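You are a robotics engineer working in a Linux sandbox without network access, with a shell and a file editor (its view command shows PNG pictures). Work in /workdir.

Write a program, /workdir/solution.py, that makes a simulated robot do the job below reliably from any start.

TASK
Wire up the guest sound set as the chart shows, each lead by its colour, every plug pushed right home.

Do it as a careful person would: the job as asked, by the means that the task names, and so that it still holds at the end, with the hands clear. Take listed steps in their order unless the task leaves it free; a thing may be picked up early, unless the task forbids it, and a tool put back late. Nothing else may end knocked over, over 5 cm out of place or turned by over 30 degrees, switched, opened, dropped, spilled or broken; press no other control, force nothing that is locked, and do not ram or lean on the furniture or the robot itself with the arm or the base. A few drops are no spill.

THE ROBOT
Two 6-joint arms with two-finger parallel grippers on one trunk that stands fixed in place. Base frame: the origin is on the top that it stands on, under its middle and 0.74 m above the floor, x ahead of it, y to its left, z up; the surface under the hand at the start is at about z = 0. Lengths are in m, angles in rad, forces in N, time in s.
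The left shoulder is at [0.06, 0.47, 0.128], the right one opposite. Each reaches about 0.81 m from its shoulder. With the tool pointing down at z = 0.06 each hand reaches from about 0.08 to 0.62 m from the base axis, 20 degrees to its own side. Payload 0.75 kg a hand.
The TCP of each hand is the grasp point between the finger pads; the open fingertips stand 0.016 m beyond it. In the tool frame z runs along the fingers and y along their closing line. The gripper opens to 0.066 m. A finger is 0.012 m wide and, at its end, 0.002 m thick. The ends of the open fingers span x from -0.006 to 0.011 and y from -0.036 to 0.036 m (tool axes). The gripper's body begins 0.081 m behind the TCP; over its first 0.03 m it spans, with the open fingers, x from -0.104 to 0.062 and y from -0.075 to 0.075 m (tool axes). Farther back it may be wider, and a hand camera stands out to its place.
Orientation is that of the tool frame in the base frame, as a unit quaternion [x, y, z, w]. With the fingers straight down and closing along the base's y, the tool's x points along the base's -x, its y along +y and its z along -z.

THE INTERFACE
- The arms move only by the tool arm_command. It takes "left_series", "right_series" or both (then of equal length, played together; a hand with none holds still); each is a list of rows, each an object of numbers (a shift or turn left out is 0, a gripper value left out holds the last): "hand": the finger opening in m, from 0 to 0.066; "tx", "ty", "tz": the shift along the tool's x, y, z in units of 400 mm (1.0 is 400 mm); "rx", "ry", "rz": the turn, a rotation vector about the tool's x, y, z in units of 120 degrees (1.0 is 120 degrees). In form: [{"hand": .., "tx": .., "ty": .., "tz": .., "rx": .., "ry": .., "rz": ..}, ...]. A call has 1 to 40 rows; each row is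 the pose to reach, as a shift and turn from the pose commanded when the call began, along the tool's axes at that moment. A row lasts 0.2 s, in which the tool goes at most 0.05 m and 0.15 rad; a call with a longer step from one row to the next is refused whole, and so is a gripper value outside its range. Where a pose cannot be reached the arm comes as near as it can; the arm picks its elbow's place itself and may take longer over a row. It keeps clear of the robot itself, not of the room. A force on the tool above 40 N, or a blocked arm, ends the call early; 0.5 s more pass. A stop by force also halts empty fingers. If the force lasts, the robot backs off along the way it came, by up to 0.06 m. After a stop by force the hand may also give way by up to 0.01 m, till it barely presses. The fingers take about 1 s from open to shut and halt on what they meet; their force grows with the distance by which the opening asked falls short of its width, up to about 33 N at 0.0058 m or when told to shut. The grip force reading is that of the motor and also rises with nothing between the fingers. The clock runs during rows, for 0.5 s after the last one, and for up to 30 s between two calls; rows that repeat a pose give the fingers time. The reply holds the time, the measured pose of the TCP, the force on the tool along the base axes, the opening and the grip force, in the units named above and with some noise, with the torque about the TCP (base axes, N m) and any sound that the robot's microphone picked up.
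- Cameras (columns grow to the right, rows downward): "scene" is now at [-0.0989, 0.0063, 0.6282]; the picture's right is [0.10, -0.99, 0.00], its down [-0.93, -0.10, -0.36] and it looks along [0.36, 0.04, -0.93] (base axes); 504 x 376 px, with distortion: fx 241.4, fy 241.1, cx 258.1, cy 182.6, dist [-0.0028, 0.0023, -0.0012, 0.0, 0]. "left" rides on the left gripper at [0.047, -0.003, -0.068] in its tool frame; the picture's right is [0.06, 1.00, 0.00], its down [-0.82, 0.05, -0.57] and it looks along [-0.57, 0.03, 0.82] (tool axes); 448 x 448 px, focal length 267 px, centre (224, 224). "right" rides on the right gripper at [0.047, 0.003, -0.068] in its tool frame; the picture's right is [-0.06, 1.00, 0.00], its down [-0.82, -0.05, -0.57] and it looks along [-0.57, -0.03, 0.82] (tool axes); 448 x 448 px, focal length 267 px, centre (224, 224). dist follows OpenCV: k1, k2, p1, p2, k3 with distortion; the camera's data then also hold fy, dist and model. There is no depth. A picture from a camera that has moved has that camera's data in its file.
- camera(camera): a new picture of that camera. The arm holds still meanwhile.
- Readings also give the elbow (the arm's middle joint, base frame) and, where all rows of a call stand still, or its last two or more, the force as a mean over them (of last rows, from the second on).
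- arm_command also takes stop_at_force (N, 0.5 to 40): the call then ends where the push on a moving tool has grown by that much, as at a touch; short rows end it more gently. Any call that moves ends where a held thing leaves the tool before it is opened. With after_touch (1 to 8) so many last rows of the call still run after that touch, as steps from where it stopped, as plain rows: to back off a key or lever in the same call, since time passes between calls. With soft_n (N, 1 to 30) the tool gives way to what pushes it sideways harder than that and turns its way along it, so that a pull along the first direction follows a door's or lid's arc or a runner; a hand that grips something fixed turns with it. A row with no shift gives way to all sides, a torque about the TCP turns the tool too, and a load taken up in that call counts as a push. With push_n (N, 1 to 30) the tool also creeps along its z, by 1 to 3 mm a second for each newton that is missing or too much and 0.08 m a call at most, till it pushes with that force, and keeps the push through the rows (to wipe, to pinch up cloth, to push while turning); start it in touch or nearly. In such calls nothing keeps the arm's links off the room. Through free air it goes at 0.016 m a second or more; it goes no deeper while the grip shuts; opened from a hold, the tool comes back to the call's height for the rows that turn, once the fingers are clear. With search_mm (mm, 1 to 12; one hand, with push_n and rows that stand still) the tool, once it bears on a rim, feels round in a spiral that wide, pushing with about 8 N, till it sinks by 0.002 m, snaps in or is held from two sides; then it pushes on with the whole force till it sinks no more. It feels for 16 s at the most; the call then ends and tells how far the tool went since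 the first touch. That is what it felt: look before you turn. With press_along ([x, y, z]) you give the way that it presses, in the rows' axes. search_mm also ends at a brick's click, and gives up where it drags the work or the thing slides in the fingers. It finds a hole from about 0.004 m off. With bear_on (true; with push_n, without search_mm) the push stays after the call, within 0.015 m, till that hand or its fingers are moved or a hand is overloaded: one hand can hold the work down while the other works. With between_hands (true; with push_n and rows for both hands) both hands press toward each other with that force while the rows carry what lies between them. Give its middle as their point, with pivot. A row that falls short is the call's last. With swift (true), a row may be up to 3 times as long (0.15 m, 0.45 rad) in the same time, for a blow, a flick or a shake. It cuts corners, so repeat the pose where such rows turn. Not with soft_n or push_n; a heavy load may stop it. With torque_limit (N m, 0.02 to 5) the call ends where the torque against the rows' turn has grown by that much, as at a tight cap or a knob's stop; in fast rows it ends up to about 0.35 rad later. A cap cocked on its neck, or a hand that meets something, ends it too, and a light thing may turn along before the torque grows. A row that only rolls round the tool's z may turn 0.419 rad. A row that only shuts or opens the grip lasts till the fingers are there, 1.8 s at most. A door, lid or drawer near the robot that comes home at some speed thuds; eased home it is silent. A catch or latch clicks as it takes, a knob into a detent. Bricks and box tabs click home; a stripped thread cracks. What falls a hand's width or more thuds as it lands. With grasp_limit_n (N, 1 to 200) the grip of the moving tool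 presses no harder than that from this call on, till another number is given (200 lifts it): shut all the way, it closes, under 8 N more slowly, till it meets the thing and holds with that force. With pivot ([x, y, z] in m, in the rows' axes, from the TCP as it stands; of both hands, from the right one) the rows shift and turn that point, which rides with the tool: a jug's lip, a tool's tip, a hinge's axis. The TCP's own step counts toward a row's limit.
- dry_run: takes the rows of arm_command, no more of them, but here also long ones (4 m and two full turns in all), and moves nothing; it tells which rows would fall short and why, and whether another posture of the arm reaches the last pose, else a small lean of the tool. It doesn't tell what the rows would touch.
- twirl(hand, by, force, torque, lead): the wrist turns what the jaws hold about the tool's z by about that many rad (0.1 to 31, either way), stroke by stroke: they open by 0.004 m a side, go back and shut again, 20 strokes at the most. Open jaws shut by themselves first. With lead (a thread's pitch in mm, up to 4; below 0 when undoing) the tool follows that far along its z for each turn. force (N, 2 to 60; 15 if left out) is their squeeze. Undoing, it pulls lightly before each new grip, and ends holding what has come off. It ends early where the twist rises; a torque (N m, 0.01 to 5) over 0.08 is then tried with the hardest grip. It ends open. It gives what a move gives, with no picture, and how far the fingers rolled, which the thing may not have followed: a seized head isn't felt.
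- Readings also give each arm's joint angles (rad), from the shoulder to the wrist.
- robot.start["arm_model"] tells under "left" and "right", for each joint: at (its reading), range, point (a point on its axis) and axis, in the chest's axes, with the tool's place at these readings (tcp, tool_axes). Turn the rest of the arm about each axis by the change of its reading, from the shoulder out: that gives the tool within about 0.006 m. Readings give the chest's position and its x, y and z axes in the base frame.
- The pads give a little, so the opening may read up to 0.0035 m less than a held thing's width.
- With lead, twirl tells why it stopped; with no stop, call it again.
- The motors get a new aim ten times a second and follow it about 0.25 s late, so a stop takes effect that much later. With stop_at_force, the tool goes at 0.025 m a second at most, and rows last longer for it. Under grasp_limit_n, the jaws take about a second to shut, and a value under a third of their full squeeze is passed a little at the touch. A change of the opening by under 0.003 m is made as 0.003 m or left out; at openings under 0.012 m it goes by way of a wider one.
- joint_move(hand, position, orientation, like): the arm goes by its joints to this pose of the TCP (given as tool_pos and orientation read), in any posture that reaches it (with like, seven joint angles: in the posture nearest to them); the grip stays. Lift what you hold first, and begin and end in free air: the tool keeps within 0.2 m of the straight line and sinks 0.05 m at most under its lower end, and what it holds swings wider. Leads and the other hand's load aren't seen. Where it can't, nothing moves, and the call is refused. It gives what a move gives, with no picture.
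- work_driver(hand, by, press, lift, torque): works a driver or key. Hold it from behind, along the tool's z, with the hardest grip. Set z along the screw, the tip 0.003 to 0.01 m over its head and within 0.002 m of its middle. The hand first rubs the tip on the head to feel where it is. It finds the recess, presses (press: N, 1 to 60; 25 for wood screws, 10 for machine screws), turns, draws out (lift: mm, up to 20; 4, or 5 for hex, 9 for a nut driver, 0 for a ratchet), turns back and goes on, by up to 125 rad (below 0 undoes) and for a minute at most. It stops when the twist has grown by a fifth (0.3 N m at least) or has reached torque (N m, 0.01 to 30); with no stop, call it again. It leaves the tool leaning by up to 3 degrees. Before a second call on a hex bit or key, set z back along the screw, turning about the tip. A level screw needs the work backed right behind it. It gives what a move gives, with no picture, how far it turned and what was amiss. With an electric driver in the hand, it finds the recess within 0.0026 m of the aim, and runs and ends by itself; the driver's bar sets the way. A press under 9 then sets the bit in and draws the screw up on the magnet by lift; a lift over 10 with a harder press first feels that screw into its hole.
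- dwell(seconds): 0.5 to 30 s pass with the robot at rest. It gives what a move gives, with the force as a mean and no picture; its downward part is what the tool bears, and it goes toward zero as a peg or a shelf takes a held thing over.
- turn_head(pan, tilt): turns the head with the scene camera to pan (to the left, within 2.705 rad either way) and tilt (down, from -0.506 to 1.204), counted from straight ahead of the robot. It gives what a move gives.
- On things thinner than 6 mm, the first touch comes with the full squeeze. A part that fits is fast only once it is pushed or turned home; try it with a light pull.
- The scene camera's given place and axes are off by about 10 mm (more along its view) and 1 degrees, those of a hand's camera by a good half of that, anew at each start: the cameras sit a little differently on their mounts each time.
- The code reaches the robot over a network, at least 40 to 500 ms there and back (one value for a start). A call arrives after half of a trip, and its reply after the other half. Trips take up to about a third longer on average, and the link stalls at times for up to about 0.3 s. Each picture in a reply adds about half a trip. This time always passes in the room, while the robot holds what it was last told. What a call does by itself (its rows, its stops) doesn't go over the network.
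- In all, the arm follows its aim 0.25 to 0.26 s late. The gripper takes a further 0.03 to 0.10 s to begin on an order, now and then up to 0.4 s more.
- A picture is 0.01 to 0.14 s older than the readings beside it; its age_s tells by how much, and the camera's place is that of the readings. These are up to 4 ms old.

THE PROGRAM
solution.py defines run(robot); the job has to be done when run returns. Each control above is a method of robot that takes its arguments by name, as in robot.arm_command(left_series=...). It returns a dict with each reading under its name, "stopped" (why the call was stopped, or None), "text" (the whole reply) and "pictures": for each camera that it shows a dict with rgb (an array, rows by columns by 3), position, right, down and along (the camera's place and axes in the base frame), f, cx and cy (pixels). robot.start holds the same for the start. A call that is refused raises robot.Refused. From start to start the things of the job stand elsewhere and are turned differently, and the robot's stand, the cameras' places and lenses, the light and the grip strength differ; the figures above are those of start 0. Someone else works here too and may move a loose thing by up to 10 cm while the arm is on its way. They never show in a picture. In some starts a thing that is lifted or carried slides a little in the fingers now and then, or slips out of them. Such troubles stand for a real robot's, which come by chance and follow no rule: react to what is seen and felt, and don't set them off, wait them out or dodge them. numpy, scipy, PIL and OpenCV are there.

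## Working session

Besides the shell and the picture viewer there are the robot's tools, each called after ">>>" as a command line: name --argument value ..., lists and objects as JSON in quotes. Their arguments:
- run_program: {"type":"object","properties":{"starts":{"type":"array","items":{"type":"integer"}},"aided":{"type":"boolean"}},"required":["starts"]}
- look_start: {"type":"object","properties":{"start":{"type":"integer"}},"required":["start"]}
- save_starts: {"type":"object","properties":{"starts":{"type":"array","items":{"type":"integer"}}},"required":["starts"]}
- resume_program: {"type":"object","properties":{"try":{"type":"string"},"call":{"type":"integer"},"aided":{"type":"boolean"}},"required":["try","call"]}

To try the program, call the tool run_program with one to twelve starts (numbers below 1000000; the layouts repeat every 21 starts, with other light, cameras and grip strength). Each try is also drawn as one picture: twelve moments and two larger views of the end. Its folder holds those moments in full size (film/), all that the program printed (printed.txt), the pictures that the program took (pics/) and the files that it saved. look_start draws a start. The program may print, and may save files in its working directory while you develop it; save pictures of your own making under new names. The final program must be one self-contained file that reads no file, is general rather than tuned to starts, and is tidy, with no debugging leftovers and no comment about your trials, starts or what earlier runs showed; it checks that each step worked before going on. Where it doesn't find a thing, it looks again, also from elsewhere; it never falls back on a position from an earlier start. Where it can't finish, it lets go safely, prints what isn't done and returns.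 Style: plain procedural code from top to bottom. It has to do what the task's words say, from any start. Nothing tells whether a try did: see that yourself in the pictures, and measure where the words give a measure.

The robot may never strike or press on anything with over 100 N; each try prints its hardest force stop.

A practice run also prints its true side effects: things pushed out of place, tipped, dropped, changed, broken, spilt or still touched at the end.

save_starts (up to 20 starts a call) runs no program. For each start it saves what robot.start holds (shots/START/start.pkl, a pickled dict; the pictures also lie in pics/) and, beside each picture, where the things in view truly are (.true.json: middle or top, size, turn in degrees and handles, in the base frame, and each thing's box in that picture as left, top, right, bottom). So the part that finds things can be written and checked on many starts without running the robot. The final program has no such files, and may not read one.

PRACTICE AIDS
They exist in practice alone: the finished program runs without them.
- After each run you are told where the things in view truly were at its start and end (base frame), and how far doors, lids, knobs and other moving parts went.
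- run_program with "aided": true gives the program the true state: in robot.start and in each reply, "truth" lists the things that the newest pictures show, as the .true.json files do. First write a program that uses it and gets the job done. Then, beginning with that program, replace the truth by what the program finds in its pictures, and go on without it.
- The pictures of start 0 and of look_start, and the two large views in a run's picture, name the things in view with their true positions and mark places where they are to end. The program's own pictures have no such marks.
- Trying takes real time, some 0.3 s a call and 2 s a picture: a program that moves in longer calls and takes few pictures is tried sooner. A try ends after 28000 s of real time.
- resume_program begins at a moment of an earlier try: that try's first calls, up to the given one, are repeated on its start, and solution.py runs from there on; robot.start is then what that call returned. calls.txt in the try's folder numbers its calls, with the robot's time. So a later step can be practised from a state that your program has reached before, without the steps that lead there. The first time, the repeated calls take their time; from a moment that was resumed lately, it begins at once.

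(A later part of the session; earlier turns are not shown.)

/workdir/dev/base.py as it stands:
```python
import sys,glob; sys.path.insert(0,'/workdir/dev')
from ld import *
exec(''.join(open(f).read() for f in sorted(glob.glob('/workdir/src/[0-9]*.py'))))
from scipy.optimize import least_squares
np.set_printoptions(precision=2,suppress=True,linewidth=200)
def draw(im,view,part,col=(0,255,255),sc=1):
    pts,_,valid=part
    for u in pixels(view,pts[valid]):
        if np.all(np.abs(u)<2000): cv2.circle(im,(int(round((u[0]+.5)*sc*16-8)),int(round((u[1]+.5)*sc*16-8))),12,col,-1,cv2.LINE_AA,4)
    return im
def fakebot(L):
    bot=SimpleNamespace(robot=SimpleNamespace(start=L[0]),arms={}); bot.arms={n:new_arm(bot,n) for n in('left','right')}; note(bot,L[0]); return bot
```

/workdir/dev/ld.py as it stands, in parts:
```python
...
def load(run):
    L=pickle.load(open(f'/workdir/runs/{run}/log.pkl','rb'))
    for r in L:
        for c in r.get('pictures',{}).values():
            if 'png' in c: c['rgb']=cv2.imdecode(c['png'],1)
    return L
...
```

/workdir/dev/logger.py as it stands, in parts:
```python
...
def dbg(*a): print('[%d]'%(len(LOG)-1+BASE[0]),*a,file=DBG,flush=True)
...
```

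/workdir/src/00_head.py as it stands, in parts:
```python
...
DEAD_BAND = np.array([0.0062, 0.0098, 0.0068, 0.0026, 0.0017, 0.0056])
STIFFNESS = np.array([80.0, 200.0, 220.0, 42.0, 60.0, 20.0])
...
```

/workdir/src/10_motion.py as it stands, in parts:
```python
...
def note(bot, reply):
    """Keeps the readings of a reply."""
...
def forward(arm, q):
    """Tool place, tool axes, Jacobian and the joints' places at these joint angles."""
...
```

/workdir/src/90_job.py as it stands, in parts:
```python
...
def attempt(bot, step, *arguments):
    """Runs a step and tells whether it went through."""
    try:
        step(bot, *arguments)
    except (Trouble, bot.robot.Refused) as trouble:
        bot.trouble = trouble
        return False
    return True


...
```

>>> run_program --starts '[0,1,2,5,12]' --aided true

```text
start 0: the program crashed; ended at 1639 s after 1112 calls; force stops 3, the hardest at 40 N; side effects: none; picture: runs/022_start0/film.png
truly, at the start (base frame, m): yellow lead middle [0.189, 0.186, 0.003]; yellow plug middle [0.116, 0.069, 0.006], turned 144.0 degrees; yellow plug middle [0.149, 0.044, 0.006], turned 144.0 degrees; red lead middle [0.261, 0.361, 0.003]; red plug middle [0.237, 0.211, 0.007], turned 179.0 degrees; red plug middle [0.279, 0.21, 0.007], turned 179.0 degrees; blue lead middle [0.237, -0.149, 0.003]; blue plug middle [0.227, 0.002, 0.007], turned -4.0 degrees; blue plug middle [0.269, -0.001, 0.007], turned -4.0 degrees; purple lead middle [0.085, -0.179, 0.003]; purple plug middle [0.132, -0.046, 0.006], turned -28.0 degrees; purple plug middle [0.169, -0.066, 0.006], turned -28.0 degrees; mic preamp middle [0.358, 0.292, 0.037], turned -83.0 degrees; jingle player middle [0.366, 0.423, 0.032],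 turned -87.0 degrees; headphone amp middle [0.367, -0.092, 0.037], turned -85.0 degrees; audio interface middle [0.359, 0.101, 0.039], turned -92.0 degrees
truly, at the end (base frame, m): yellow lead middle [0.19, 0.294, 0.012]; yellow plug middle [0.317, 0.182, 0.03], turned -90.0 degrees; yellow plug middle [0.317, 0.423, 0.03], turned -90.0 degrees; red lead middle [0.192, 0.253, 0.015]; red plug middle [0.325, 0.127, 0.03], turned -90.0 degrees; red plug middle [0.324, 0.303, 0.03], turned -92.0 degrees; blue lead middle [0.18, -0.016, 0.013]; blue plug middle [0.325, 0.067, 0.03], turned -89.0 degrees; blue plug middle [0.325, -0.093, 0.03], turned -89.0 degrees; purple lead middle [0.19, -0.116, 0.013]; purple plug middle [0.314, 0.011, 0.03], turned -86.0 degrees; purple plug middle [0.315, -0.238, 0.03], turned -91.0 degrees; jingle player middle [0.381, 0.423, 0.032], turned -90.0 degrees; mic preamp middle [0.379, 0.301, 0.037], turned -92.0 degrees; field recorder middle [0.381, -0.238, 0.031], turned -90.0 degrees; audio interface middle [0.38, 0.097, 0.039], turned -90.0 degrees
Not done: the yellow plug is not home in the jingle player's OUT socket.
Not done: the purple plug is not home in the field recorder's USB socket.
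Traceback (most recent call last):
  File "solution.py", line 1534, in run
    finally: dump()
             ~~~~^^
  File "solution.py", line 1466, in dump
    pickle.dump(LOG,open('log.pkl','wb'))
    ~~~~~~~~~~~^^^^^^^^^^^^^^^^^^^^^^^^^^
_pickle.PicklingError: Can't pickle <class '<run_path>.Trouble'>: import of module '<run_path>' failed

start 1: the program crashed; ended at 1396 s after 958 calls; force stops 2, the hardest at 43 N; side effects: none; picture: runs/022_start1/film.png
truly, at the start (base frame, m): yellow lead middle [0.226, 0.295, 0.003]; yellow plug middle [0.145, 0.176, 0.006], turned 155.0 degrees; yellow plug middle [0.183, 0.158, 0.006], turned 155.0 degrees; red lead middle [0.288, 0.298, 0.035]; red plug middle [0.233, 0.164, 0.007], turned 171.0 degrees; red plug middle [0.275, 0.158, 0.007], turned 171.0 degrees; blue lead middle [0.17, -0.26, 0.003]; blue plug middle [0.238, -0.124, 0.007], turned -35.0 degrees; blue plug middle [0.273, -0.148, 0.007], turned -35.0 degrees; purple lead middle [0.084, -0.223, 0.003]; purple plug middle [0.103, -0.083, 0.006], turned -16.0 degrees; purple plug middle [0.143, -0.094, 0.006], turned -16.0 degrees; headphone amp middle [0.368, -0.179, 0.037], turned -91.0 degrees; mic preamp middle [0.368, 0.203, 0.037], turned -95.0 degrees; jingle player middle [0.343, 0.333, 0.032], turned -84.0 degrees; field recorder middle [0.38, -0.315, 0.031], turned -90.0 degrees
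truly, at the end (base frame, m): yellow lead middle [0.186, 0.208, 0.011]; yellow plug middle [0.318, 0.095, 0.03], turned -90.0 degrees; yellow plug middle [0.311, 0.332, 0.029], turned -89.0 degrees; red lead middle [0.259, 0.208, 0.02]; red plug middle [0.326, 0.04, 0.03], turned 89.0 degrees; red plug middle [0.324, 0.206, 0.03], turned -93.0 degrees; blue lead middle [0.265, -0.189, 0.026]; blue plug middle [0.325, -0.02, 0.03], turned -89.0 degrees; blue plug middle [0.325, -0.18, 0.03], turned -89.0 degrees; purple lead middle [0.189, -0.19, 0.013]; purple plug middle [0.315, -0.075, 0.03], turned -90.0 degrees; purple plug middle [0.314, -0.314, 0.03], turned -96.0 degrees; field recorder middle [0.38, -0.316, 0.031], turned -89.0 degrees; jingle player middle [0.381, 0.333, 0.032], turned -90.0 degrees; mic preamp middle [0.379, 0.204, 0.037], turned -92.0 degrees; headphone amp middle [0.381, -0.179, 0.037], turned -90.0 degrees
Not done: the yellow plug is not home in the jingle player's OUT socket.
Not done: the purple plug is not home in the field recorder's USB socket.
Traceback (most recent call last):
  File "solution.py", line 1534, in run
    finally: dump()
             ~~~~^^
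  File "solution.py", line 1466, in dump
    pickle.dump(LOG,open('log.pkl','wb'))
    ~~~~~~~~~~~^^^^^^^^^^^^^^^^^^^^^^^^^^
_pickle.PicklingError: Can't pickle <class '<run_path>.Trouble'>: import of module '<run_path>' failed

start 2: the program crashed; ended at 1404 s after 991 calls; force stops 0; side effects: none; picture: runs/022_start2/film.png
truly, at the start (base frame, m): yellow lead middle [0.225, 0.239, 0.003]; yellow plug middle [0.256, 0.098, 0.006], turned -159.0 degrees; yellow plug middle [0.295, 0.113, 0.006], turned -159.0 degrees; red lead middle [0.349, 0.284, 0.003]; red plug middle [0.361, 0.135, 0.007], turned -173.0 degrees; red plug middle [0.403, 0.14, 0.007], turned -173.0 degrees; blue lead middle [0.319, -0.12, 0.003]; blue plug middle [0.331, 0.032, 0.007], turned -13.0 degrees; blue plug middle [0.372, 0.022, 0.007], turned -12.0 degrees; purple lead middle [0.237, -0.194, 0.003]; purple plug middle [0.232, -0.052, 0.006], turned -6.0 degrees; purple plug middle [0.273, -0.057, 0.006], turned -6.0 degrees; headphone amp middle [0.469, -0.127, 0.037], turned -81.0 degrees; audio interface middle [0.48, 0.06, 0.039], turned -90.0 degrees; mic preamp middle [0.448, 0.25, 0.037], turned -99.0 degrees; field recorder middle [0.471, -0.261, 0.031], turned -90.0 degrees
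truly, at the end (base frame, m): yellow lead middle [0.288, 0.254, 0.014]; yellow plug middle [0.418, 0.143, 0.03], turned -90.0 degrees; yellow plug middle [0.411, 0.384, 0.03], turned -89.0 degrees; red lead middle [0.297, 0.212, 0.012]; red plug middle [0.426, 0.088, 0.03], turned -90.0 degrees; red plug middle [0.425, 0.249, 0.03], turned -91.0 degrees; blue lead middle [0.313, -0.115, 0.014]; blue plug middle [0.426, 0.028, 0.03], turned -90.0 degrees; blue plug middle [0.424, -0.129, 0.03], turned -87.0 degrees; purple lead middle [0.288, -0.145, 0.013]; purple plug middle [0.414, -0.029, 0.031], turned -86.0 degrees; purple plug middle [0.415, -0.262, 0.03], turned -91.0 degrees; jingle player middle [0.48, 0.384, 0.032], turned -91.0 degrees; field recorder middle [0.481, -0.262, 0.031], turned -90.0 degrees; mic preamp middle [0.48, 0.248, 0.037], turned -91.0 degrees; headphone amp middle [0.48, -0.127, 0.037], turned -88.0 degrees
Not done: the yellow plug is not home in the jingle player's OUT socket.
Not done: the purple plug is not home in the field recorder's USB socket.
Traceback (most recent call last):
  File "solution.py", line 1534, in run
    finally: dump()
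             ~~~~^^
  File "solution.py", line 1466, in dump
    pickle.dump(LOG,open('log.pkl','wb'))
    ~~~~~~~~~~~^^^^^^^^^^^^^^^^^^^^^^^^^^
_pickle.PicklingError: Can't pickle <class '<run_path>.Trouble'>: import of module '<run_path>' failed

start 5: the program crashed; ended at 1102 s after 725 calls; force stops 1, the hardest at 40 N; side effects: none; picture: runs/022_start5/film.png
truly, at the start (base frame, m): yellow lead middle [0.256, 0.185, 0.003]; yellow plug middle [0.226, 0.042, 0.006], turned 177.0 degrees; yellow plug middle [0.268, 0.043, 0.006], turned 177.0 degrees; red lead middle [0.29, 0.29, 0.004]; red plug middle [0.265, 0.141, 0.007], turned 176.0 degrees; red plug middle [0.306, 0.139, 0.007], turned 177.0 degrees; blue lead middle [0.312, -0.188, 0.003]; blue plug middle [0.254, -0.049, 0.007], turned 16.0 degrees; blue plug middle [0.294, -0.036, 0.007], turned 17.0 degrees; purple lead middle [0.188, -0.185, 0.003]; purple plug middle [0.149, -0.049, 0.006], turned 8.0 degrees; purple plug middle [0.191, -0.044, 0.006], turned 8.0 degrees; headphone amp middle [0.425, -0.184, 0.037], turned -93.0 degrees; mic preamp middle [0.43, 0.205, 0.037], turned -90.0 degrees; audio interface middle [0.401, 0.015, 0.039], turned -80.0 degrees; field recorder middle [0.409, -0.317, 0.031], turned -93.0 degrees
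truly, at the end (base frame, m): yellow lead middle [0.239, 0.221, 0.013]; yellow plug middle [0.368, 0.098, 0.03], turned -90.0 degrees; yellow plug middle [0.367, 0.339, 0.03], turned -91.0 degrees; red lead middle [0.249, 0.166, 0.011]; red plug middle [0.376, 0.043, 0.03], turned -90.0 degrees; red plug middle [0.376, 0.205, 0.03], turned -90.0 degrees; blue lead middle [0.241, -0.132, 0.016]; blue plug middle [0.376, -0.017, 0.03], turned -90.0 degrees; blue plug middle [0.375, -0.187, 0.03], turned -89.0 degrees; purple lead middle [0.24, -0.191, 0.015]; purple plug middle [0.365, -0.072, 0.03], turned -90.0 degrees; purple plug middle [0.364, -0.32, 0.031], turned -89.0 degrees; jingle player middle [0.43, 0.338, 0.032], turned -91.0 degrees; field recorder middle [0.43, -0.319, 0.031], turned -89.0 degrees; mic preamp middle [0.431, 0.205, 0.037], turned -90.0 degrees; headphone amp middle [0.43, -0.186, 0.037], turned -89.0 degrees
Not done: the purple plug is not home in the field recorder's USB socket.
Traceback (most recent call last):
  File "solution.py", line 1534, in run
    finally: dump()
             ~~~~^^
  File "solution.py", line 1466, in dump
    pickle.dump(LOG,open('log.pkl','wb'))
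    ~~~~~~~~~~~^^^^^^^^^^^^^^^^^^^^^^^^^^
_pickle.PicklingError: Can't pickle <class '<run_path>.Trouble'>: import of module '<run_path>' failed

start 12: the program crashed; ended at 1233 s after 742 calls; force stops 0; side effects: none; picture: runs/022_start12/film.png
truly, at the start (base frame, m): yellow lead middle [0.129, 0.25, 0.003]; yellow plug middle [0.134, 0.106, 0.006], turned -170.0 degrees; yellow plug middle [0.175, 0.113, 0.006], turned -170.0 degrees; red lead middle [0.231, 0.188, 0.003]; red plug middle [0.248, 0.038, 0.007], turned -166.0 degrees; red plug middle [0.288, 0.048, 0.007], turned -165.0 degrees; blue lead middle [0.217, -0.299, 0.003]; blue plug middle [0.23, -0.148, 0.007], turned -13.0 degrees; blue plug middle [0.272, -0.157, 0.007], turned -13.0 degrees; purple lead middle [0.107, -0.198, 0.003]; purple plug middle [0.096, -0.057, 0.006], turned -4.0 degrees; purple plug middle [0.138, -0.061, 0.006], turned -4.0 degrees; mic preamp middle [0.322, 0.21, 0.037], turned -88.0 degrees; headphone amp middle [0.359, -0.178, 0.037], turned -99.0 degrees; audio interface middle [0.379, 0.014, 0.039], turned -90.0 degrees; field recorder middle [0.346, -0.313, 0.031], turned -108.0 degrees
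truly, at the end (base frame, m): yellow lead middle [0.189, 0.214, 0.014]; yellow plug middle [0.318, 0.099, 0.03], turned -90.0 degrees; yellow plug middle [0.318, 0.335, 0.03], turned -90.0 degrees; red lead middle [0.202, 0.179, 0.013]; red plug middle [0.326, 0.044, 0.03], turned -90.0 degrees; red plug middle [0.325, 0.212, 0.03], turned -91.0 degrees; blue lead middle [0.207, -0.155, 0.013]; blue plug middle [0.326, -0.016, 0.03], turned -90.0 degrees; blue plug middle [0.326, -0.18, 0.03], turned -90.0 degrees; purple lead middle [0.192, -0.191, 0.014]; purple plug middle [0.315, -0.071, 0.031], turned -90.0 degrees; purple plug middle [0.313, -0.322, 0.03], turned -91.0 degrees; field recorder middle [0.378, -0.322, 0.031], turned -89.0 degrees; jingle player middle [0.381, 0.335, 0.032], turned -90.0 degrees; mic preamp middle [0.38, 0.211, 0.037], turned -91.0 degrees; headphone amp middle [0.381, -0.18, 0.037], turned -90.0 degrees
Not done: the purple plug is not home in the field recorder's USB socket.
Traceback (most recent call last):
  File "solution.py", line 1534, in run
    finally: dump()
             ~~~~^^
  File "solution.py", line 1466, in dump
    pickle.dump(LOG,open('log.pkl','wb'))
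    ~~~~~~~~~~~^^^^^^^^^^^^^^^^^^^^^^^^^^
_pickle.PicklingError: Can't pickle <class '<run_path>.Trouble'>: import of module '<run_path>' failed
```

```bash
cd /workdir && sed -i 's/bot.trouble = trouble/bot.trouble = str(trouble)/' src/90_job.py && cat > dev/sum.sh <<'E'
#!/bin/bash
# sum.sh run : short story of a try
grep -E "CHART|lines|SEEK|MOVE|HELD|PUT|TROUBLE|STOP|INSPECT|THRUST|SHOVE|RECOVER|REFUSED|CRASH|NO ROUTE|HEARD" /workdir/runs/$1/dbg.txt | sed -E 's/\[\(array\(//g; s/\), / /g; s/audio interface/IF/; s/ +/ /g' | cut -c1-${2:-130}
E
chmod +x dev/sum.sh; dev/sum.sh 022_start0 | head -120
```

```text
[6] lines [(-72, 0.17 (0, 0.3 (-76, 0.39 (1, 0.44 (119, 0.34 (69, 0.35 (110, 0.29 (68, 0.3)]
[6] CHART [('red', 'mic p', 'OUT', 'l' ('red', 'audio', 'MIC', 'l' ('yellow', 'jingl', 'OUT', 'l' ('yellow', 'audio', 'AUX', 'l' (
[70] INSPECT red mic preamp False out 15.0 (0, 66) [] [381., 293., 37.] -90.0, 0)]
[72] SEEK red mic preamp [283.3 204.4 2.1] h-90 p-3
[82] HELD st -18.9 dep 2.4 tilt 12.6 yaw 0.3 roll 0.1 gap 12.6 True
[94] THRUST False
[108] THRUST False
[113] INSPECT red mic preamp True out 11.2 (65, 65) [313., 296., 30.] -91.0, 90)] [380., 294., 37.] -91.0, 0)]
[113] SHOVE
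[127] THRUST False
[135] INSPECT red mic preamp True out 10.5 (65, 65) [313., 299., 30.] -92.0, 90)] [379., 297., 37.] -93.0, 0)]
[137] INSPECT red mic preamp True out 10.3 (65, 65) [313., 299., 30.] -92.0, 90)] [379., 297., 37.] -93.0, 0)]
[137] SHOVE
[150] THRUST False
[156] INSPECT red mic preamp True out 10.5 (65, 65) [313., 301., 30.] -92.0, 90)] [379., 298., 37.] -93.0, 0)]
[158] INSPECT red mic preamp True out 10.6 (66, 66) [313., 301., 30.] -92.0, 90)] [379., 298., 37.] -93.0, 0)]
[158] SHOVE
[174] STOP stopped in row 2 (left hand): the force on the tool passed its limit at 40 N (the readings are from after the 
[174] THRUST False
[179] INSPECT red mic preamp True out 10.1 (66, 66) [314., 299., 30.] -92.0, 90)] [380., 298., 37.] -91.0, 0)]
[181] INSPECT red IF False out 15.0 (0, 65) [] [381., 98., 39.] -90.0, 0)]
[183] SEEK red IF [238.3 206. 1.1] h-90 p-3
[185] grasp MOVE st -19 gap 28 tilt 3 lean 0 floor 4.2 turn 0 cords 183
[191] HELD st -19.2 dep 2.4 tilt 1.3 yaw -0.0 roll 0.0 gap 13.1 False
[195] PUT DOWN [238.5 151.3 9.2]
[197] SEEK red IF [251.3 148.6 1.8] h-64 p-2
[205] HELD st -19.5 dep 4.0 tilt 11.7 yaw -0.3 roll 0.0 gap 12.6 True
[231] THRUST False
[240] THRUST False
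[247] INSPECT red IF True out 12.3 (65, 65) [313., 128., 30.] -90.0, 90)] [381., 98., 39.] -90.0, 0)]
[247] SHOVE
[261] HEARD snap
[261] THRUST True
[267] INSPECT red IF True out -0.1 (66, 66) [326., 129., 30.] -91.0, 90)] [381., 98., 39.] -90.0, 0)]
[269] INSPECT yellow jingle player False out 7.0 (0, 66) [] [381., 423., 32.] -90.0, 0)]
[272] SEEK yellow jingle player [140.7 31.7 1.4] h-125 p-4
[280] HELD st -17.9 dep 3.4 tilt 13.5 yaw -0.2 roll 0.0 gap 10.5 True
[296] THRUST False
[304] HEARD snap
[304] THRUST True
[318] TROUBLE in survey the jingle player is not to be found
[318] RECOVER the jingle player is not to be found
[332] TROUBLE in survey the jingle player is not to be found
[332] RECOVER the jingle player is not to be found
[346] TROUBLE in survey the jingle player is not to be found
[346] RECOVER the jingle player is not to be found
[351] INSPECT yellow IF False out 8.3 (3, 65) [] [381., 98., 39.] -90.0, 0)]
[353] SEEK yellow IF [139.3 113.7 1.9] h-94 p-4
[362] HELD st -18.3 dep 2.6 tilt 12.4 yaw 0.3 roll 0.0 gap 10.5 True
[376] THRUST False
[388] HEARD snap
[388] THRUST True
[393] INSPECT yellow IF True out -0.2 (67, 67) [318., 184., 30.] -91.0, 89)] [381., 98., 39.] -90.0, 0)]
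[396] INSPECT blue headphone amp False out 15.0 (0, 65) [] [381., -91., 37.] -90.0, 0)]
[398] SEEK blue headphone amp [267.9 10.6 3.1] h86 p-1
[406] HELD st -18.3 dep 4.9 tilt 13.8 yaw -0.1 roll 0.0 gap 12.4 True
[429] THRUST False
[443] HEARD snap
[443] THRUST True
[448] INSPECT blue headphone amp True out -0.4 (64, 64) [325., -93., 30.] -88.0, 90)] [380., -92., 37.] -89.0, 0)]
[450] INSPECT blue IF False out 15.0 (0, 66) [] [381., 98., 39.] -90.0, 0)]
[452] SEEK blue IF [226. -6.3 4.1] h81 p0
[460] HELD st -17.9 dep 5.1 tilt 13.7 yaw -0.2 roll -0.0 gap 12.4 True
[487] THRUST False
[495] THRUST False
[503] INSPECT blue IF True out 11.8 (65, 65) [313., 67., 30.] -89.0, 90)] [380., 97., 39.] -90.0, 0)]
[503] SHOVE
[503] REFUSED arm_command row 5 steps farther than a row can; nothing moved
[503] RECOVER row 5 steps farther than a row can; nothing moved
[511] INSPECT blue IF True out 11.8 (66, 66) [313., 67., 30.] -89.0, 90)] [380., 97., 39.] -90.0, 0)]
[511] SHOVE
[511] REFUSED arm_command row 5 steps farther than a row can; nothing moved
[511] RECOVER row 5 steps farther than a row can; nothing moved
[518] INSPECT blue IF True out 11.8 (66, 66) [313., 67., 30.] -89.0, 90)] [380., 97., 39.] -90.0, 0)]
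[518] SHOVE
[518] REFUSED arm_command row 5 steps farther than a row can; nothing moved
[518] RECOVER row 5 steps farther than a row can; nothing moved
[523] INSPECT purple field recorder False out 4.5 (0, 62) [] [ 381., -238., 31.] -90.0, 0)]
[525] SEEK purple field recorder [174.9 -51.1 2.9] h63 p1
[527] grasp MOVE st -38 gap 20 tilt 15 lean 0 floor 0.7 turn 0 cords 421
[534] HELD st -37.4 dep 3.1 tilt 14.3 yaw -0.0 roll 0.0 gap 6.5 False
[538] PUT DOWN [ 179.2 -103.1 5.9]
[540] SEEK purple field recorder [190.5 -95.9 2.1] h69 p-1
[548] HELD st -18.3 dep 3.6 tilt 15.1 yaw -0.3 roll 0.5 gap 16.8 True
[564] THRUST False
[567] HEARD snap
[567] THRUST True
[581] TROUBLE in survey the field recorder is not to be found
[581] RECOVER the field recorder is not to be found
[596] TROUBLE in survey the field recorder is not to be found
[596] RECOVER the field recorder is not to be found
[610] TROUBLE in survey the field recorder is not to be found
[610] RECOVER the field recorder is not to be found
[615] INSPECT purple IF False out 4.5 (0, 62) [] [380., 97., 39.] -90.0, 0)]
[620] SEEK purple IF [140.3 -26.8 3.4] h63 p4
[630] HELD st -14.4 dep 3.8 tilt 14.8 yaw 0.3 roll -0.1 gap 16.8 True
[658] THRUST False
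[662] THRUST False
[670] INSPECT purple IF True out 4.4 (48, 48) [311., 11., 30.] -90.0, 90)] [380., 97., 39.] -90.0, 0)]
[670] SHOVE
[682] STOP stopped in row 2 (right hand): the arm was blocked; the commanded pose is now the measured one
[682] HEARD snap
[682] THRUST True
[690] INSPECT purple IF True out 0.3 (61, 61) [315., 10., 31.] -86.0, 88)] [380., 97., 39.] -90.0, 0)]
[693] INSPECT red mic preamp True out 10.8 (65, 65) [314., 299., 30.] -92.0, 90)] [380., 298., 37.] -91.0, 0)]
[693] SHOVE
[710] STOP stopped in row 2 (left hand): the force on the tool passed its limit at 40 N (the readings are from after the 
[710] THRUST False
[715] INSPECT red mic preamp True out 10.6 (65, 65) [314., 299., 30.] -91.0, 90)] [380., 298., 37.] -91.0, 0)]
[717] INSPECT red mic preamp True out 10.6 (66, 66) [314., 299., 30.] -91.0, 90)] [380., 298., 37.] -91.0, 0)]
[717] SHOVE
[733] STOP stopped in row 2 (left hand): the force on the tool passed its limit at 40 N (the readings are from after the 
[733] THRUST False
[738] INSPECT red mic preamp True out 10.5 (65, 65) [314., 298., 30.] -91.0, 90)] [381., 298., 37.] -90.0, 0)]
[740] INSPECT red mic preamp True out 10.7 (66, 66) [314., 298., 30.] -91.0, 90)] [381., 298., 37.] -90.0, 0)]
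[740] SHOVE
[756] THRUST False
[762] INSPECT red mic preamp True out 10.6 (65, 65) [314., 300., 30.] -91.0, 90)] [380., 299., 37.] -91.0, 0)]
[764] INSPECT red IF True out -0.1 (65, 65) [325., 126., 30.] -90.0, 90)] [380., 97., 39.] -90.0, 0)]
[775] TROUBLE in survey the jingle player is not to be found
```

```bash
cd /workdir && awk -F'[][]' '$2>=84 && $2<=180' runs/022_start0/dbg.txt | grep -v see_box | sed -E 's/ +/ /g' | cut -c1-170
```

```text
[84] watch tip [-23.6 -1.4 -0.2] [-0. 0.1 -1.3] st -18.4 dep 2.8 tilt 13.2 yaw -0.2 roll 0.1 gap 12.6 (39, 39) ((16, 22), (28, 28), (12, 12)) F [-0.4 0.2 1.7]
[86] watch tip [-12. 0.7 -0.9] [-0. -0.2 -0.2] st -18.4 dep 2.8 tilt 12.9 yaw -0.2 roll 0.2 gap 12.6 (39, 39) ((13, 17), (17, 17), (12, 12)) F [-3.4 2.9 -0.1]
[88] watch tip [-7.1 0.4 0.1] [ 0.1 -0.4 -0.2] st -18.4 dep 2.8 tilt 12.6 yaw -0.2 roll 0.2 gap 12.6 (39, 39) ((12, 16), (17, 17), (7, 7)) F [-4. 1.7 -0.9]
[90] watch tip [-2.8 -1.2 1.6] [-0.1 -1.5 -0.4] st -18.6 dep 2.5 tilt 11.7 yaw -0.3 roll 0.3 gap 12.6 (39, 39) ((11, 15), (18, 18), (0, 0)) F [-3.7 0.9 -0.1]
[92] watch tip [-2.3 0.3 -0.1] [0.1 0.3 0. ] st -18.6 dep 2.6 tilt 12.0 yaw -0.3 roll 0.3 gap 12.6 (39, 39) ((12, 16), (16, 16), (3, 3)) F [-3.6 1.9 0.3]
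[93] step tip [ 0.7 0.8 -1.2] pad [ 0.6 -0.7] rot [0.1 0.5 0.2] F [-3.9 2.6 0. ]
[94] step tip [4.1 0.1 0. ] pad [0. 0.3] rot [0. 0.4 0.1] F [-3.5 2.1 -0.1]
[94] THRUST False
[96] step tip [5.3 0.1 0.5] pad [-0.1 0.9] rot [-0.1 0.5 0.2] F [-7. 3.3 1.9]
[97] step tip [ 9.5 -0.2 -0.2] pad [-0.5 0.3] rot [-0.1 0.5 0.3] F [-4.9 3.2 1.6]
[98] step tip [11.4 0.1 -0.3] pad [-0.2 0.3] rot [0.2 0.8 0.4] F [-8.3 2.7 1.5]
[99] step tip [13.1 -0.2 -0.9] pad [-0.1 -0.6] rot [-0. 0.4 -0.1] F [-3.1 -0.6 4.8]
[100] step tip [14.4 -0.4 -1. ] pad [-0.2 -0.6] rot [ 0. 0.5 -0.3] F [-9.5 2.7 1.5]
[101] step tip [14.1 -0.7 -1.1] pad [-0.3 -0.4] rot [ 0.2 0.8 -0.4] F [-12.1 4.3 -0.9]
[102] step B tip [16.1 0.3 -0.5] pad [ 0.4 -0.5] rot [ 0.1 0. -0.1] F [-3. -4.8 -5.1]
[103] step tip [17.7 0. -0.1] pad [ 0.1 -0.2] rot [ 0. -0.1 -0. ] F [-11.1 1.2 -1.9]
[104] step tip [19.4 0. -0.6] pad [ 0.3 -0.6] rot [ 0.3 0. -0.3] F [-15.8 3.2 1.1]
[105] step tip [19.4 -0.2 -0.7] pad [ 0.1 -0.4] rot [ 0.4 0.3 -0.4] F [-17.6 3.1 -1.7]
[106] step B tip [18.9 -0.6 -1. ] pad [ 0.3 -0.6] rot [ 0.5 0.6 -1. ] F [-17.1 -0.1 -7.8]
[107] step B tip [21.1 0.2 -0.7] pad [-0.1 -0.7] rot [-0.1 -0. 0.4] F [-14. -2.9 -6.5]
[108] step tip [21.1 -0.1 -1. ] pad [-0.1 -0.6] rot [-0.1 0.4 0. ] F [-24.7 4.5 -3.2]
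[108] THRUST False
[109] relaxed [ 2. -1.4 -0.6]
[113] INSPECT red mic preamp True out 11.2 (65, 65) [(array([313., 296., 30.]), -91.0, 90)] [(array([380., 294., 37.]), -91.0, 0)]
[113] SHOVE
[115] settled [ 0.5 -0.4 -0.2] [ 0.3 -1.9 2.7]
[116] closed st -36.5 dep 4.4 tilt 20.3 yaw -0.0 roll 0.0 gap 6.1
[117] step tip [17.5 1.6 -2.4] pad [ 1.7 -1.4] rot [ 0.5 1.2 -0.1] F [-3.9 1.2 -4.2]
[118] step B tip [17.8 -0.8 2.8] pad [-0.7 2.7] rot [-0.1 -0. -0.1] F [ 0.6 -3.7 -5. ]
[119] step B tip [18.1 -1.7 1.3] pad [-1.4 0.9] rot [-0.4 -0.4 -0.3] F [-9.2 -1.1 -0.7]
[120] step B tip [18.3 -1.7 1.2] pad [-1.4 1.1] rot [ 0.1 -0.2 -0.4] F [-13.8 0.6 -3.9]
[121] step B tip [18.4 -1.9 -0.5] pad [-0.9 -0.7] rot [ 0.3 -0.3 -1.2] F [-15. -2.8 0.2]
[122] step B tip [18.2 -1.5 -0.5] pad [-1.4 -0.6] rot [-0. -0.1 -0.1] F [-22.4 0.4 -4.8]
[123] step B tip [18.4 -1.4 -0.8] pad [-1.2 -0.7] rot [ 0.2 0.1 -0.3] F [-21.5 -2.2 -7.9]
[124] step B tip [18.6 -1.6 -0. ] pad [-1.2 0.1] rot [ 0.3 0.2 -0.6] F [-24.8 -2.4 -9.6]
[125] step B tip [19. -2.2 -0.1] pad [-1.7 0.1] rot [-0. 0.2 -0.5] F [-23.4 -4.7 -7.2]
[126] step B tip [19.8 -2.5 0.1] pad [-1.3 0.1] rot [-0.3 -0.1 -1.4] F [-23.6 -10.7 -8.1]
[127] step B tip [20.3 -0.1 1.6] pad [-1.1 1.6] rot [-0.6 0.1 1.3] F [-35.2 -1.5 -4.7]
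[127] THRUST False
[129] relaxed [-0.1 -1.5 1.6]
[135] INSPECT red mic preamp True out 10.5 (65, 65) [(array([313., 299., 30.]), -92.0, 90)] [(array([379., 297., 37.]), -93.0, 0)]
[135] CONNECT red mic preamp
[137] INSPECT red mic preamp True out 10.3 (65, 65) [(array([313., 299., 30.]), -92.0, 90)] [(array([379., 297., 37.]), -93.0, 0)]
[137] SHOVE
[139] settled [ 0.3 -0.4 -0.4] [ 0.3 -1.6 3.3]
[140] closed st -36.6 dep 4.6 tilt 20.3 yaw 0.0 roll 0.0 gap 6.1
[141] step tip [18.3 -0.5 -2. ] pad [-0.2 -1.2] rot [ 0.3 1. -0.3] F [-3.6 -1.7 -8.6]
[142] step B tip [18.6 -1.4 0.6] pad [-1.4 0.5] rot [-0.3 -0.1 0. ] F [-1.5 -5.2 -4.2]
[143] step B tip [18.3 -1.4 -0.5] pad [-0.8 -0.7] rot [-0.1 -0.3 -0.7] F [-6. -5.5 -2.8]
[144] step B tip [18.7 -2.9 -0.2] pad [-1.6 -0.4] rot [-0.1 -0.3 -1.6] F [-16.6 -3.7 -6.9]
[145] step B tip [19.2 -2.6 1.8] pad [-2.8 1.7] rot [-0.5 -0.1 0.2] F [-19.8 -1.1 -3.3]
[146] step B tip [19.8 -4.8 0.5] pad [-3.9 0.3] rot [-0.4 -0.2 -1. ] F [-20.1 -6.4 -1.5]
[147] step B tip [19.4 -1.5 -0.6] pad [-1.7 -0.6] rot [-0.4 0.1 0.2] F [-21.3 -5.8 -7.5]
[148] step B tip [19.6 -1.7 0.7] pad [-1.9 0.6] rot [-0.5 -0.1 0.2] F [-26.2 -9.6 -9.3]
[149] step B tip [20.2 -3.6 1.4] pad [-3.3 1.1] rot [-0.8 -0.4 -0.4] F [-22.3 -12.7 -6. ]
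[150] step B tip [19.6 -2.8 0.7] pad [-1.8 0.6] rot [-0.1 -0.1 -1.2] F [-34. -8. -6.7]
[150] THRUST False
[152] relaxed [-1.4 0.2 0.7]
[156] INSPECT red mic preamp True out 10.5 (65, 65) [(array([313., 301., 30.]), -92.0, 90)] [(array([379., 298., 37.]), -93.0, 0)]
[156] CONNECT red mic preamp
[158] INSPECT red mic preamp True out 10.6 (66, 66) [(array([313., 301., 30.]), -92.0, 90)] [(array([379., 298., 37.]), -93.0, 0)]
[158] SHOVE
[161] settled [ 0.1 -0.3 0.5] [ 2.8 -2.1 -1.3]
[162] closed st -36.9 dep 3.7 tilt 19.8 yaw 0.0 roll 0.0 gap 6.3
[163] step tip [18.9 -1.3 -0.4] pad [-0.9 -0.1] rot [ 0.2 0.3 -0.5] F [-8.3 4.6 -0.1]
[164] step B tip [18.8 -1.4 -0.5] pad [-0.8 -0.2] rot [ 0.3 0.4 -0.7] F [-8.1 -1.1 -6.5]
[165] step B tip [19.7 -2.6 1.7] pad [-2.9 1.6] rot [-0.4 -0.2 0.4] F [-9.7 -0.9 -4.4]
[166] step B tip [19.4 -2.8 -0.2] pad [-2.4 -0.4] rot [-0.6 -0.3 -0.5] F [-9. -6. -1.4]
[167] step B tip [19.2 -1.7 -0. ] pad [-1.4 -0.2] rot [-0.3 -0.2 -0.4] F [-17.8 -2. -3.2]
[168] step B tip [19.9 -2.7 0.7] pad [-2.2 0.4] rot [-0.3 -0.3 -0.5] F [-18.5 -8.7 -6.6]
[169] step B tip [20. -3.8 0.6] pad [-2.7 0.2] rot [-0.4 -0.5 -1.3] F [-15.4 -11.3 -5.1]
[170] step B tip [19.7 -0.7 1. ] pad [-0.3 1.1] rot [ 0. 0. -0.4] F [-27. -3.1 -5.9]
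[171] step B tip [19.7 -0.8 -0.3] pad [-0.7 -0.2] rot [-0.1 0.1 -0.1] F [-30.2 -3.7 -3.1]
[172] step B tip [20.5 -2.9 0.5] pad [-2.4 0.5] rot [-0.3 -0. -0.6] F [-33.4 -9.5 -7.7]
[173] step B tip [21.3 -6.1 0.4] pad [-4.7 0.1] rot [-0.8 -0.4 -1.6] F [-31. -14.5 -4.8]
[174] STOP stopped in row 2 (left hand): the force on the tool passed its limit at 40 N (the readings are from after the 
[174] step B tip [19.8 -1.6 -0.5] pad [-1.2 -0.3] rot [-0.1 0.2 -0.5] F [-0.9 -0.1 0. ]
[174] THRUST False
[175] relaxed [-0.2 1.2 -1.5]
[179] INSPECT red mic preamp True out 10.1 (66, 66) [(array([314., 299., 30.]), -92.0, 90)] [(array([380., 298., 37.]), -91.0, 0)]
[179] CONNECT red audio interface
```

```bash
cd /workdir && cat > /tmp/t4.py <<'E'
exec(open('/workdir/dev/base.py').read())
L=load('015_start12'); bot=fakebot(L)
prev=None
for r in L[1:]:
    if r['call']!='arm_command': continue
    side='left' if 'left_series' in r['args'] else 'right'; arm=bot.arms[side]; q0=arm.q; note(bot,r)
    n=r['n']
    if any(a<=n<=b for a,b in((73,83),(143,152),(210,216),(306,316))):
        J=forward(arm,arm.q)[2]; F=np.array(r[side+'_contact_force']); tau=-J.T@np.r_[F,arm.moment]; rate=np.linalg.solve(J,[1,0,0,0,0,0])
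        print(n,len(r['args'][side+'_series']),'F',F,'mean',r.get(side+'_mean force'),'tau/tf',tau/(STIFFNESS*DEAD_BAND),'dq',((arm.q-q0)*1e3).round().astype(int),'rate',rate.round(1))
E
python3 /tmp/t4.py | sed -E 's/ +/ /g'
```

```text
74 2 F [-1.7 3.6 -0.6] mean None tau/tf [ 0.69 -0.27 -1.11 -0.54 -7.81 -0.2 ] dq [-46 16 -25 14 0 -54] rate [-2.8 1.5 -2. 0.6 -0.1 -3.2]
76 2 F [-3. 2.9 0.5] mean None tau/tf [-0.25 -0.11 -0.97 -1.73 -7.64 -0.18] dq [-10 7 -8 4 -2 -14] rate [-2.7 1.5 -2. 0.6 -0.1 -3.2]
78 2 F [-2.2 4. 0.2] mean None tau/tf [ 0.56 -0.14 -1.1 -0.76 -8.12 0.1 ] dq [ 3 14 -11 -30 11 32] rate [-2.7 1.5 -2. 0.5 -0.1 -3.1]
80 5 F [-4.1 4.9 0.4] mean None tau/tf [ 0.17 -0.17 -1.49 -2.08 -11.1 -0.54] dq [-17 10 -16 9 1 -25] rate [-2.6 1.6 -2.1 0.6 -0.1 -3.1]
82 8 F [-15.8 5.3 3.3] mean [-11.09, 5.89, 3.21] tau/tf [ -5.45 0.01 -2.85 -14.74 -21.65 -1.59] dq [-33 26 -31 38 14 -76] rate [-2.5 1.6 -2.2 0.5 0.1 -2.9]
83 8 F [-17.6 5.9 2. ] mean [-17.31, 5.25, 3.09] tau/tf [ -6.17 -0.29 -3.48 -16.72 -24.57 -1.3 ] dq [ -6 0 -2 7 0 -16] rate [-2.5 1.6 -2.2 0.5 0.1 -2.9]
143 2 F [-4. 2. 0.5] mean None tau/tf [ 0.02 -0.13 -1.07 -2.47 -8.02 -0.89] dq [-30 26 -24 -23 -5 -25] rate [-2.9 2.7 -2.5 0.8 -0.7 -3.4]
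145 2 F [-4. 2.1 -0.9] mean None tau/tf [-0.07 -0.28 -1.28 -2.23 -7.83 -0.4 ] dq [-11 16 -25 2 2 -13] rate [-2.7 2.6 -2.6 0.8 -0.6 -3.3]
147 2 F [-1.4 -1.4 2.7] mean None tau/tf [-0.95 0.33 0.38 -1.7 0.68 -0.25] dq [-8 4 4 0 -4 -4] rate [-2.7 2.6 -2.6 0.8 -0.6 -3.3]
149 2 F [-3.4 2.4 -0.4] mean None tau/tf [ 0.11 -0.23 -1.15 -0.78 -7.72 0.32] dq [ 0 5 -9 4 9 0] rate [-2.7 2.6 -2.6 0.8 -0.5 -3.2]
151 2 F [-2.6 1.9 -0.7] mean None tau/tf [ 0.16 -0.18 -0.9 -0.62 -5.37 -0.04] dq [-14 0 -2 28 -4 -52] rate [-2.6 2.7 -2.6 0.8 -0.5 -3.2]
211 2 F [-2.4 -2.4 0.5] mean None tau/tf [-0.26 -0.13 -0.84 -1.95 -7.41 -0.14] dq [-46 14 -11 4 -12 -47] rate [-2.6 1.4 -2. 0.4 0.1 -2.9]
213 2 F [-4. -4.8 -0.6] mean None tau/tf [ -0.19 -0.35 -1.62 -2.58 -11.13 -0.19] dq [ -3 7 -12 0 1 -4] rate [-2.5 1.4 -2. 0.4 0.1 -2.8]
215 7 F [-3.7 -4.2 -0.1] mean None tau/tf [ -0.17 -0.25 -1.38 -1.93 -10.22 -0.18] dq [-26 14 -21 3 2 -28] rate [-2.5 1.5 -2.1 0.4 0.1 -2.8]
307 2 F [-2.7 -4.8 0.4] mean None tau/tf [ 0.1 -0.09 -1.08 -1.35 -9.39 -0.22] dq [-25 19 -35 7 16 -36] rate [-2.1 1.2 -2. 0.2 0.3 -2.3]
309 2 F [-0.5 0.4 -3.9] mean None tau/tf [-0.57 -0.95 -0.76 -2.5 -0.82 0.07] dq [-10 -3 -5 -14 -11 19] rate [-2. 1.3 -2.1 0.3 0.3 -2.3]
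311 2 F [-1.5 0.5 1.5] mean None tau/tf [-1.38 0.32 0.21 -2.27 -0.26 -0.19] dq [ 0 5 0 -2 -9 0] rate [-2. 1.3 -2.1 0.3 0.3 -2.3]
313 2 F [ 2. 5.6 -2.8] mean None tau/tf [-1.08 -0.36 0.85 -1.49 12.13 -0.41] dq [-2 0 0 0 2 -2] rate [-2. 1.3 -2.1 0.3 0.3 -2.3]
315 5 F [-5.6 -7. 0.8] mean None tau/tf [ -0.98 -0.12 -1.71 -3.86 -15.11 -0.32] dq [-12 5 -9 9 -3 -23] rate [-2. 1.3 -2.2 0.3 0.4 -2.3]
```

```bash
cd /workdir && cat > /tmp/t4.py <<'E'
exec(open('/workdir/dev/base.py').read())
for run in ('015_start12','014_start4','014_start15'):
  L=load(run); bot=fakebot(L)
  D={'left':[],'right':[]}
  for r in L[1:]:
    if r['call']!='arm_command' or 'push_n' in r['args'] or r.get('stopped'): note(bot,r); continue
    side='left' if 'left_series' in r['args'] else 'right'; arm=bot.arms[side]; q0=arm.q; note(bot,r)
    rows=r['args'][side+'_series']
    if 2<=len(rows)<=5 and np.linalg.norm(arm.force)<10 and arm.p[2]>.03:
        dq=arm.q-q0; J=forward(arm,arm.q)[2]
        if (np.abs(dq)>.003).sum()>=5: D[side].append((J,np.sign(dq),np.array(r[side+'_contact_force']),arm.moment))
  for side,d in D.items():
    if len(d)<8: continue
    for name,f in (('JinvT',lambda J:np.linalg.inv(J).T),('pinv3',lambda J:np.vstack([np.linalg.pinv(J[:3]).T,np.linalg.pinv(J[3:]).T]))):
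      for part,sl,k in (('F',slice(0,3),2),('M',slice(3,6),3)):
        A=np.vstack([-(f(x[0])*x[1])[sl] for x in d]); b=np.concatenate([x[k] for x in d]); t=np.linalg.lstsq(A,b,rcond=None)[0]
        print(run,side,len(d),name,part,t,'rms %.3f of %.3f'%(np.std(A@t-b),np.sqrt(np.mean(b**2))))
print(STIFFNESS*DEAD_BAND)
E
python3 /tmp/t4.py | sed -E 's/ +/ /g'
```

```text
015_start12 left 12 JinvT F [0.22 0.73 0.7 0.23 0.05 0.06] rms 0.996 of 2.768
015_start12 left 12 JinvT M [-0.03 -0.02 0.02 0. 0.03 0.02] rms 0.037 of 0.051
015_start12 left 12 pinv3 F [ 0.25 0.48 1.78 -0.01 0.67 -652.98] rms 1.423 of 2.768
015_start12 left 12 pinv3 M [-0.02 -0.06 -0.09 0.01 0.04 0.07] rms 0.036 of 0.051
015_start12 right 15 JinvT F [ 0.22 0.93 0.73 0.1 0.03 -0.03] rms 1.186 of 3.275
015_start12 right 15 JinvT M [0.03 0.01 0.03 0.01 0.03 0.01] rms 0.047 of 0.058
015_start12 right 15 pinv3 F [ 0.09 0.87 1.54 0.35 -0.14 1338.15] rms 1.615 of 3.275
015_start12 right 15 pinv3 M [-0.02 -0.02 -0.07 0.02 0.06 0.01] rms 0.050 of 0.058
[0.5 1.96 1.5 0.11 0.1 0.11]
```

```bash
cd /workdir && grep -h "see_box" runs/022_start*/dbg.txt | grep False | sed -E 's/^\[[0-9]+\] see_box //; s/ \[.*//' | sort | uniq -c | sort -k2,3 -k1nr | awk '{c[$2]++; if(c[$2]<14)print}' | cut -c1-90; for s in 1 2 5 12; do echo == $s; dev/sum.sh 022_start$s | grep -E "INSPECT.*True out [1-9]|SHOVE|TROUBLE|STOP|REFUSED|MOVE|NO R" | grep -v "not to be found" | head -24| cut -c1-100; done
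```

```text
      1 audio interface False ((42, 82), (6, 99), (7, 51)) 4.2
      5 field recorder False ((72, 76), (3, 3), (0, 0)) 0.5
      3 field recorder False ((74, 76), (3, 3), (0, 0)) 1.0
      3 field recorder False ((75, 76), (3, 3), (0, 0)) 0.5
      3 field recorder False ((75, 76), (3, 3), (0, 0)) 0.6
      2 field recorder False ((50, 61), (1, 3), (0, 0)) 1.0
      2 field recorder False ((52, 52), (3, 3), (0, 0)) 0.6
      2 field recorder False ((56, 57), (3, 3), (0, 0)) 1.8
      2 field recorder False ((60, 70), (1, 2), (0, 0)) 0.8
      2 field recorder False ((64, 68), (3, 3), (0, 0)) 1.1
      2 field recorder False ((66, 76), (1, 3), (0, 0)) 1.3
      2 field recorder False ((68, 76), (3, 3), (0, 0)) 0.8
      2 field recorder False ((69, 76), (3, 3), (0, 0)) 0.7
      2 field recorder False ((70, 76), (3, 3), (0, 0)) 0.5
      6 jingle player False ((77, 77), (0, 16), (0, 0)) 0.4
      6 jingle player False ((77, 77), (0, 17), (0, 0)) 0.4
      4 jingle player False ((77, 77), (0, 15), (0, 0)) 0.3
      4 jingle player False ((77, 77), (0, 15), (0, 0)) 0.8
      3 jingle player False ((76, 77), (1, 18), (0, 0)) 1.0
      3 jingle player False ((77, 77), (0, 16), (0, 0)) 0.3
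      3 jingle player False ((77, 77), (0, 16), (0, 0)) 0.7
      3 jingle player False ((77, 77), (0, 16), (0, 0)) 1.4
      3 jingle player False ((77, 77), (0, 18), (0, 0)) 0.4
      3 jingle player False ((77, 77), (0, 18), (0, 0)) 0.6
      3 jingle player False ((77, 77), (1, 18), (0, 0)) 1.0
      2 jingle player False ((66, 66), (0, 16), (0, 0)) 0.3
      2 jingle player False ((66, 66), (1, 16), (0, 0)) 0.4
      1 mic preamp False ((50, 70), (5, 14), (0, 0)) 4.7
      1 mic preamp False ((52, 70), (1, 15), (0, 0)) 3.0
== 1
[157] INSPECT red IF True out 11.1 (66, 66) [315., 40., 30.] 89.0, 90)] [381., 10., 39.] -90.0, 0)]
[157] SHOVE
[172] STOP stopped in row 2 (left hand): the arm was blocked; the commanded pose is now the measured
[177] INSPECT red IF True out 10.0 (66, 66) [316., 40., 30.] 90.0, 90)] [381., 10., 39.] -90.0, 0)]
[179] INSPECT red IF True out 9.9 (66, 66) [316., 40., 30.] 90.0, 90)] [381., 10., 39.] -90.0, 0)]
[179] SHOVE
[240] INSPECT yellow jingle player True out 4.9 (65, 65) [312., 333., 30.] -88.0, 89)] [381., 333., 
[240] SHOVE
[247] STOP stopped in row 2 (left hand): the held thing left the tool; the commanded pose is now the
[252] INSPECT yellow jingle player True out 6.9 (62, 66) [311., 332., 29.] -89.0, 94)] [381., 333., 
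[254] INSPECT yellow jingle player True out 6.8 (65, 66) [311., 332., 29.] -89.0, 94)] [381., 333., 
[254] SHOVE
[257] TROUBLE in close_on the fingers missed the yellow plug
[263] INSPECT yellow jingle player True out 7.1 (65, 66) [311., 332., 29.] -89.0, 94)] [381., 333., 
[263] SHOVE
[283] INSPECT yellow jingle player True out 6.8 (63, 66) [311., 332., 29.] -89.0, 94)] [381., 333., 
[370] INSPECT blue headphone amp True out 11.9 (66, 66) [ 313., -179., 30.] -90.0, 91)] [ 381., -179
[370] SHOVE
[427] INSPECT blue IF True out 11.4 (66, 66) [314., -20., 30.] -90.0, 90)] [381., 10., 39.] -90.0, 0
[427] SHOVE
[451] INSPECT blue IF True out 1.8 (63, 63) [324., -20., 30.] -90.0, 90)] [381., 10., 39.] -90.0, 0)
[453] INSPECT blue IF True out 1.7 (63, 63) [324., -20., 30.] -90.0, 90)] [381., 10., 39.] -90.0, 0)
[580] INSPECT yellow jingle player True out 6.9 (66, 66) [311., 332., 28.] -89.0, 94)] [381., 333., 
[580] SHOVE
== 2
[120] INSPECT red mic preamp True out 21.4 (66, 66) [405., 249., 28.] -92.0, 95)] [480., 247., 37.] 
[120] SHOVE
[123] TROUBLE in close_on the fingers missed the red plug
[128] INSPECT red mic preamp True out 21.7 (66, 66) [404., 248., 28.] -90.0, 95)] [480., 247., 37.] 
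[128] SHOVE
[131] TROUBLE in close_on the fingers missed the red plug
[136] INSPECT red mic preamp True out 22.0 (66, 66) [404., 248., 28.] -90.0, 95)] [480., 247., 37.] 
[136] SHOVE
[139] TROUBLE in close_on the fingers missed the red plug
[180] STOP stopped in row 2 (left hand): the arm was blocked; the commanded pose is now the measured
[185] INSPECT red IF True out 12.6 (66, 66) [413., 91., 30.] -91.0, 90)] [481., 60., 39.] -90.0, 0)]
[185] SHOVE
[392] INSPECT blue headphone amp True out 10.4 (66, 66) [ 414., -127., 30.] -89.0, 90)] [ 480., -126
[392] SHOVE
[464] INSPECT blue IF True out 5.0 (65, 65) [419., 25., 30.] -89.0, 90)] [479., 56., 39.] -89.0, 0)]
[464] SHOVE
[643] INSPECT red mic preamp True out 21.2 (66, 66) [404., 251., 29.] -96.0, 92)] [481., 247., 37.] 
[643] SHOVE
[667] INSPECT red mic preamp True out 12.2 (66, 66) [413., 247., 30.] -91.0, 91)] [481., 247., 37.] 
[669] INSPECT red mic preamp True out 12.0 (66, 66) [413., 247., 30.] -91.0, 91)] [481., 247., 37.] 
[669] SHOVE
== 5
[26] STOP stopped in row 6 (left hand): the arm was blocked (hand on something outside); the command
[106] INSPECT red mic preamp True out 11.7 (65, 65) [364., 205., 30.] -90.0, 90)] [431., 205., 37.] 
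[106] SHOVE
[168] INSPECT red IF True out 11.9 (65, 65) [364., 43., 30.] -90.0, 91)] [431., 13., 39.] -90.0, 0)]
[168] SHOVE
[192] grasp MOVE st -38 gap 20 tilt 15 lean 0 floor 0.7 turn 0 cords 388
[244] INSPECT yellow jingle player True out 4.3 (65, 65) [361., 340., 29.] -91.0, 91)] [429., 339., 
[244] SHOVE
[354] STOP stopped in row 3 (right hand): the force on the tool passed its limit at 40 N (the readin
[398] STOP stopped in row 2 (right hand): the arm was blocked; the commanded pose is now the measure
[404] INSPECT blue IF True out 6.9 (64, 64) [368., -17., 30.] -89.0, 90)] [431., 13., 39.] -90.0, 0)
[404] SHOVE
== 12
[282] INSPECT blue headphone amp True out 11.9 (65, 65) [ 313., -179., 30.] -89.0, 90)] [ 381., -179
[282] SHOVE
[297] STOP stopped in row 2 (right hand): the arm was blocked; the commanded pose is now the measure
[302] INSPECT blue headphone amp True out 11.7 (66, 66) [ 314., -179., 30.] -90.0, 91)] [ 381., -179
[304] INSPECT blue headphone amp True out 11.7 (66, 66) [ 314., -179., 30.] -90.0, 91)] [ 381., -179
[304] SHOVE
[320] STOP stopped in row 2 (right hand): the arm was blocked; the commanded pose is now the measure
[325] INSPECT blue headphone amp True out 11.5 (65, 65) [ 314., -180., 30.] -89.0, 90)] [ 381., -179
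[327] INSPECT blue headphone amp True out 11.4 (66, 66) [ 314., -180., 30.] -89.0, 90)] [ 381., -179
[327] SHOVE
[341] STOP stopped in row 2 (right hand): the arm was blocked; the commanded pose is now the measure
[346] INSPECT blue headphone amp True out 11.0 (66, 66) [ 314., -179., 30.] -90.0, 90)] [ 381., -179
[390] INSPECT blue IF True out 5.7 (66, 66) [320., -16., 30.] -89.0, 90)] [381., 14., 39.] -90.0, 0)
[390] SHOVE
[412] grasp MOVE st -38 gap 20 tilt 15 lean 0 floor 0.7 turn 0 cords 399
[555] INSPECT blue headphone amp True out 11.3 (66, 66) [ 314., -180., 30.] -89.0, 90)] [ 381., -179
[555] SHOVE
```

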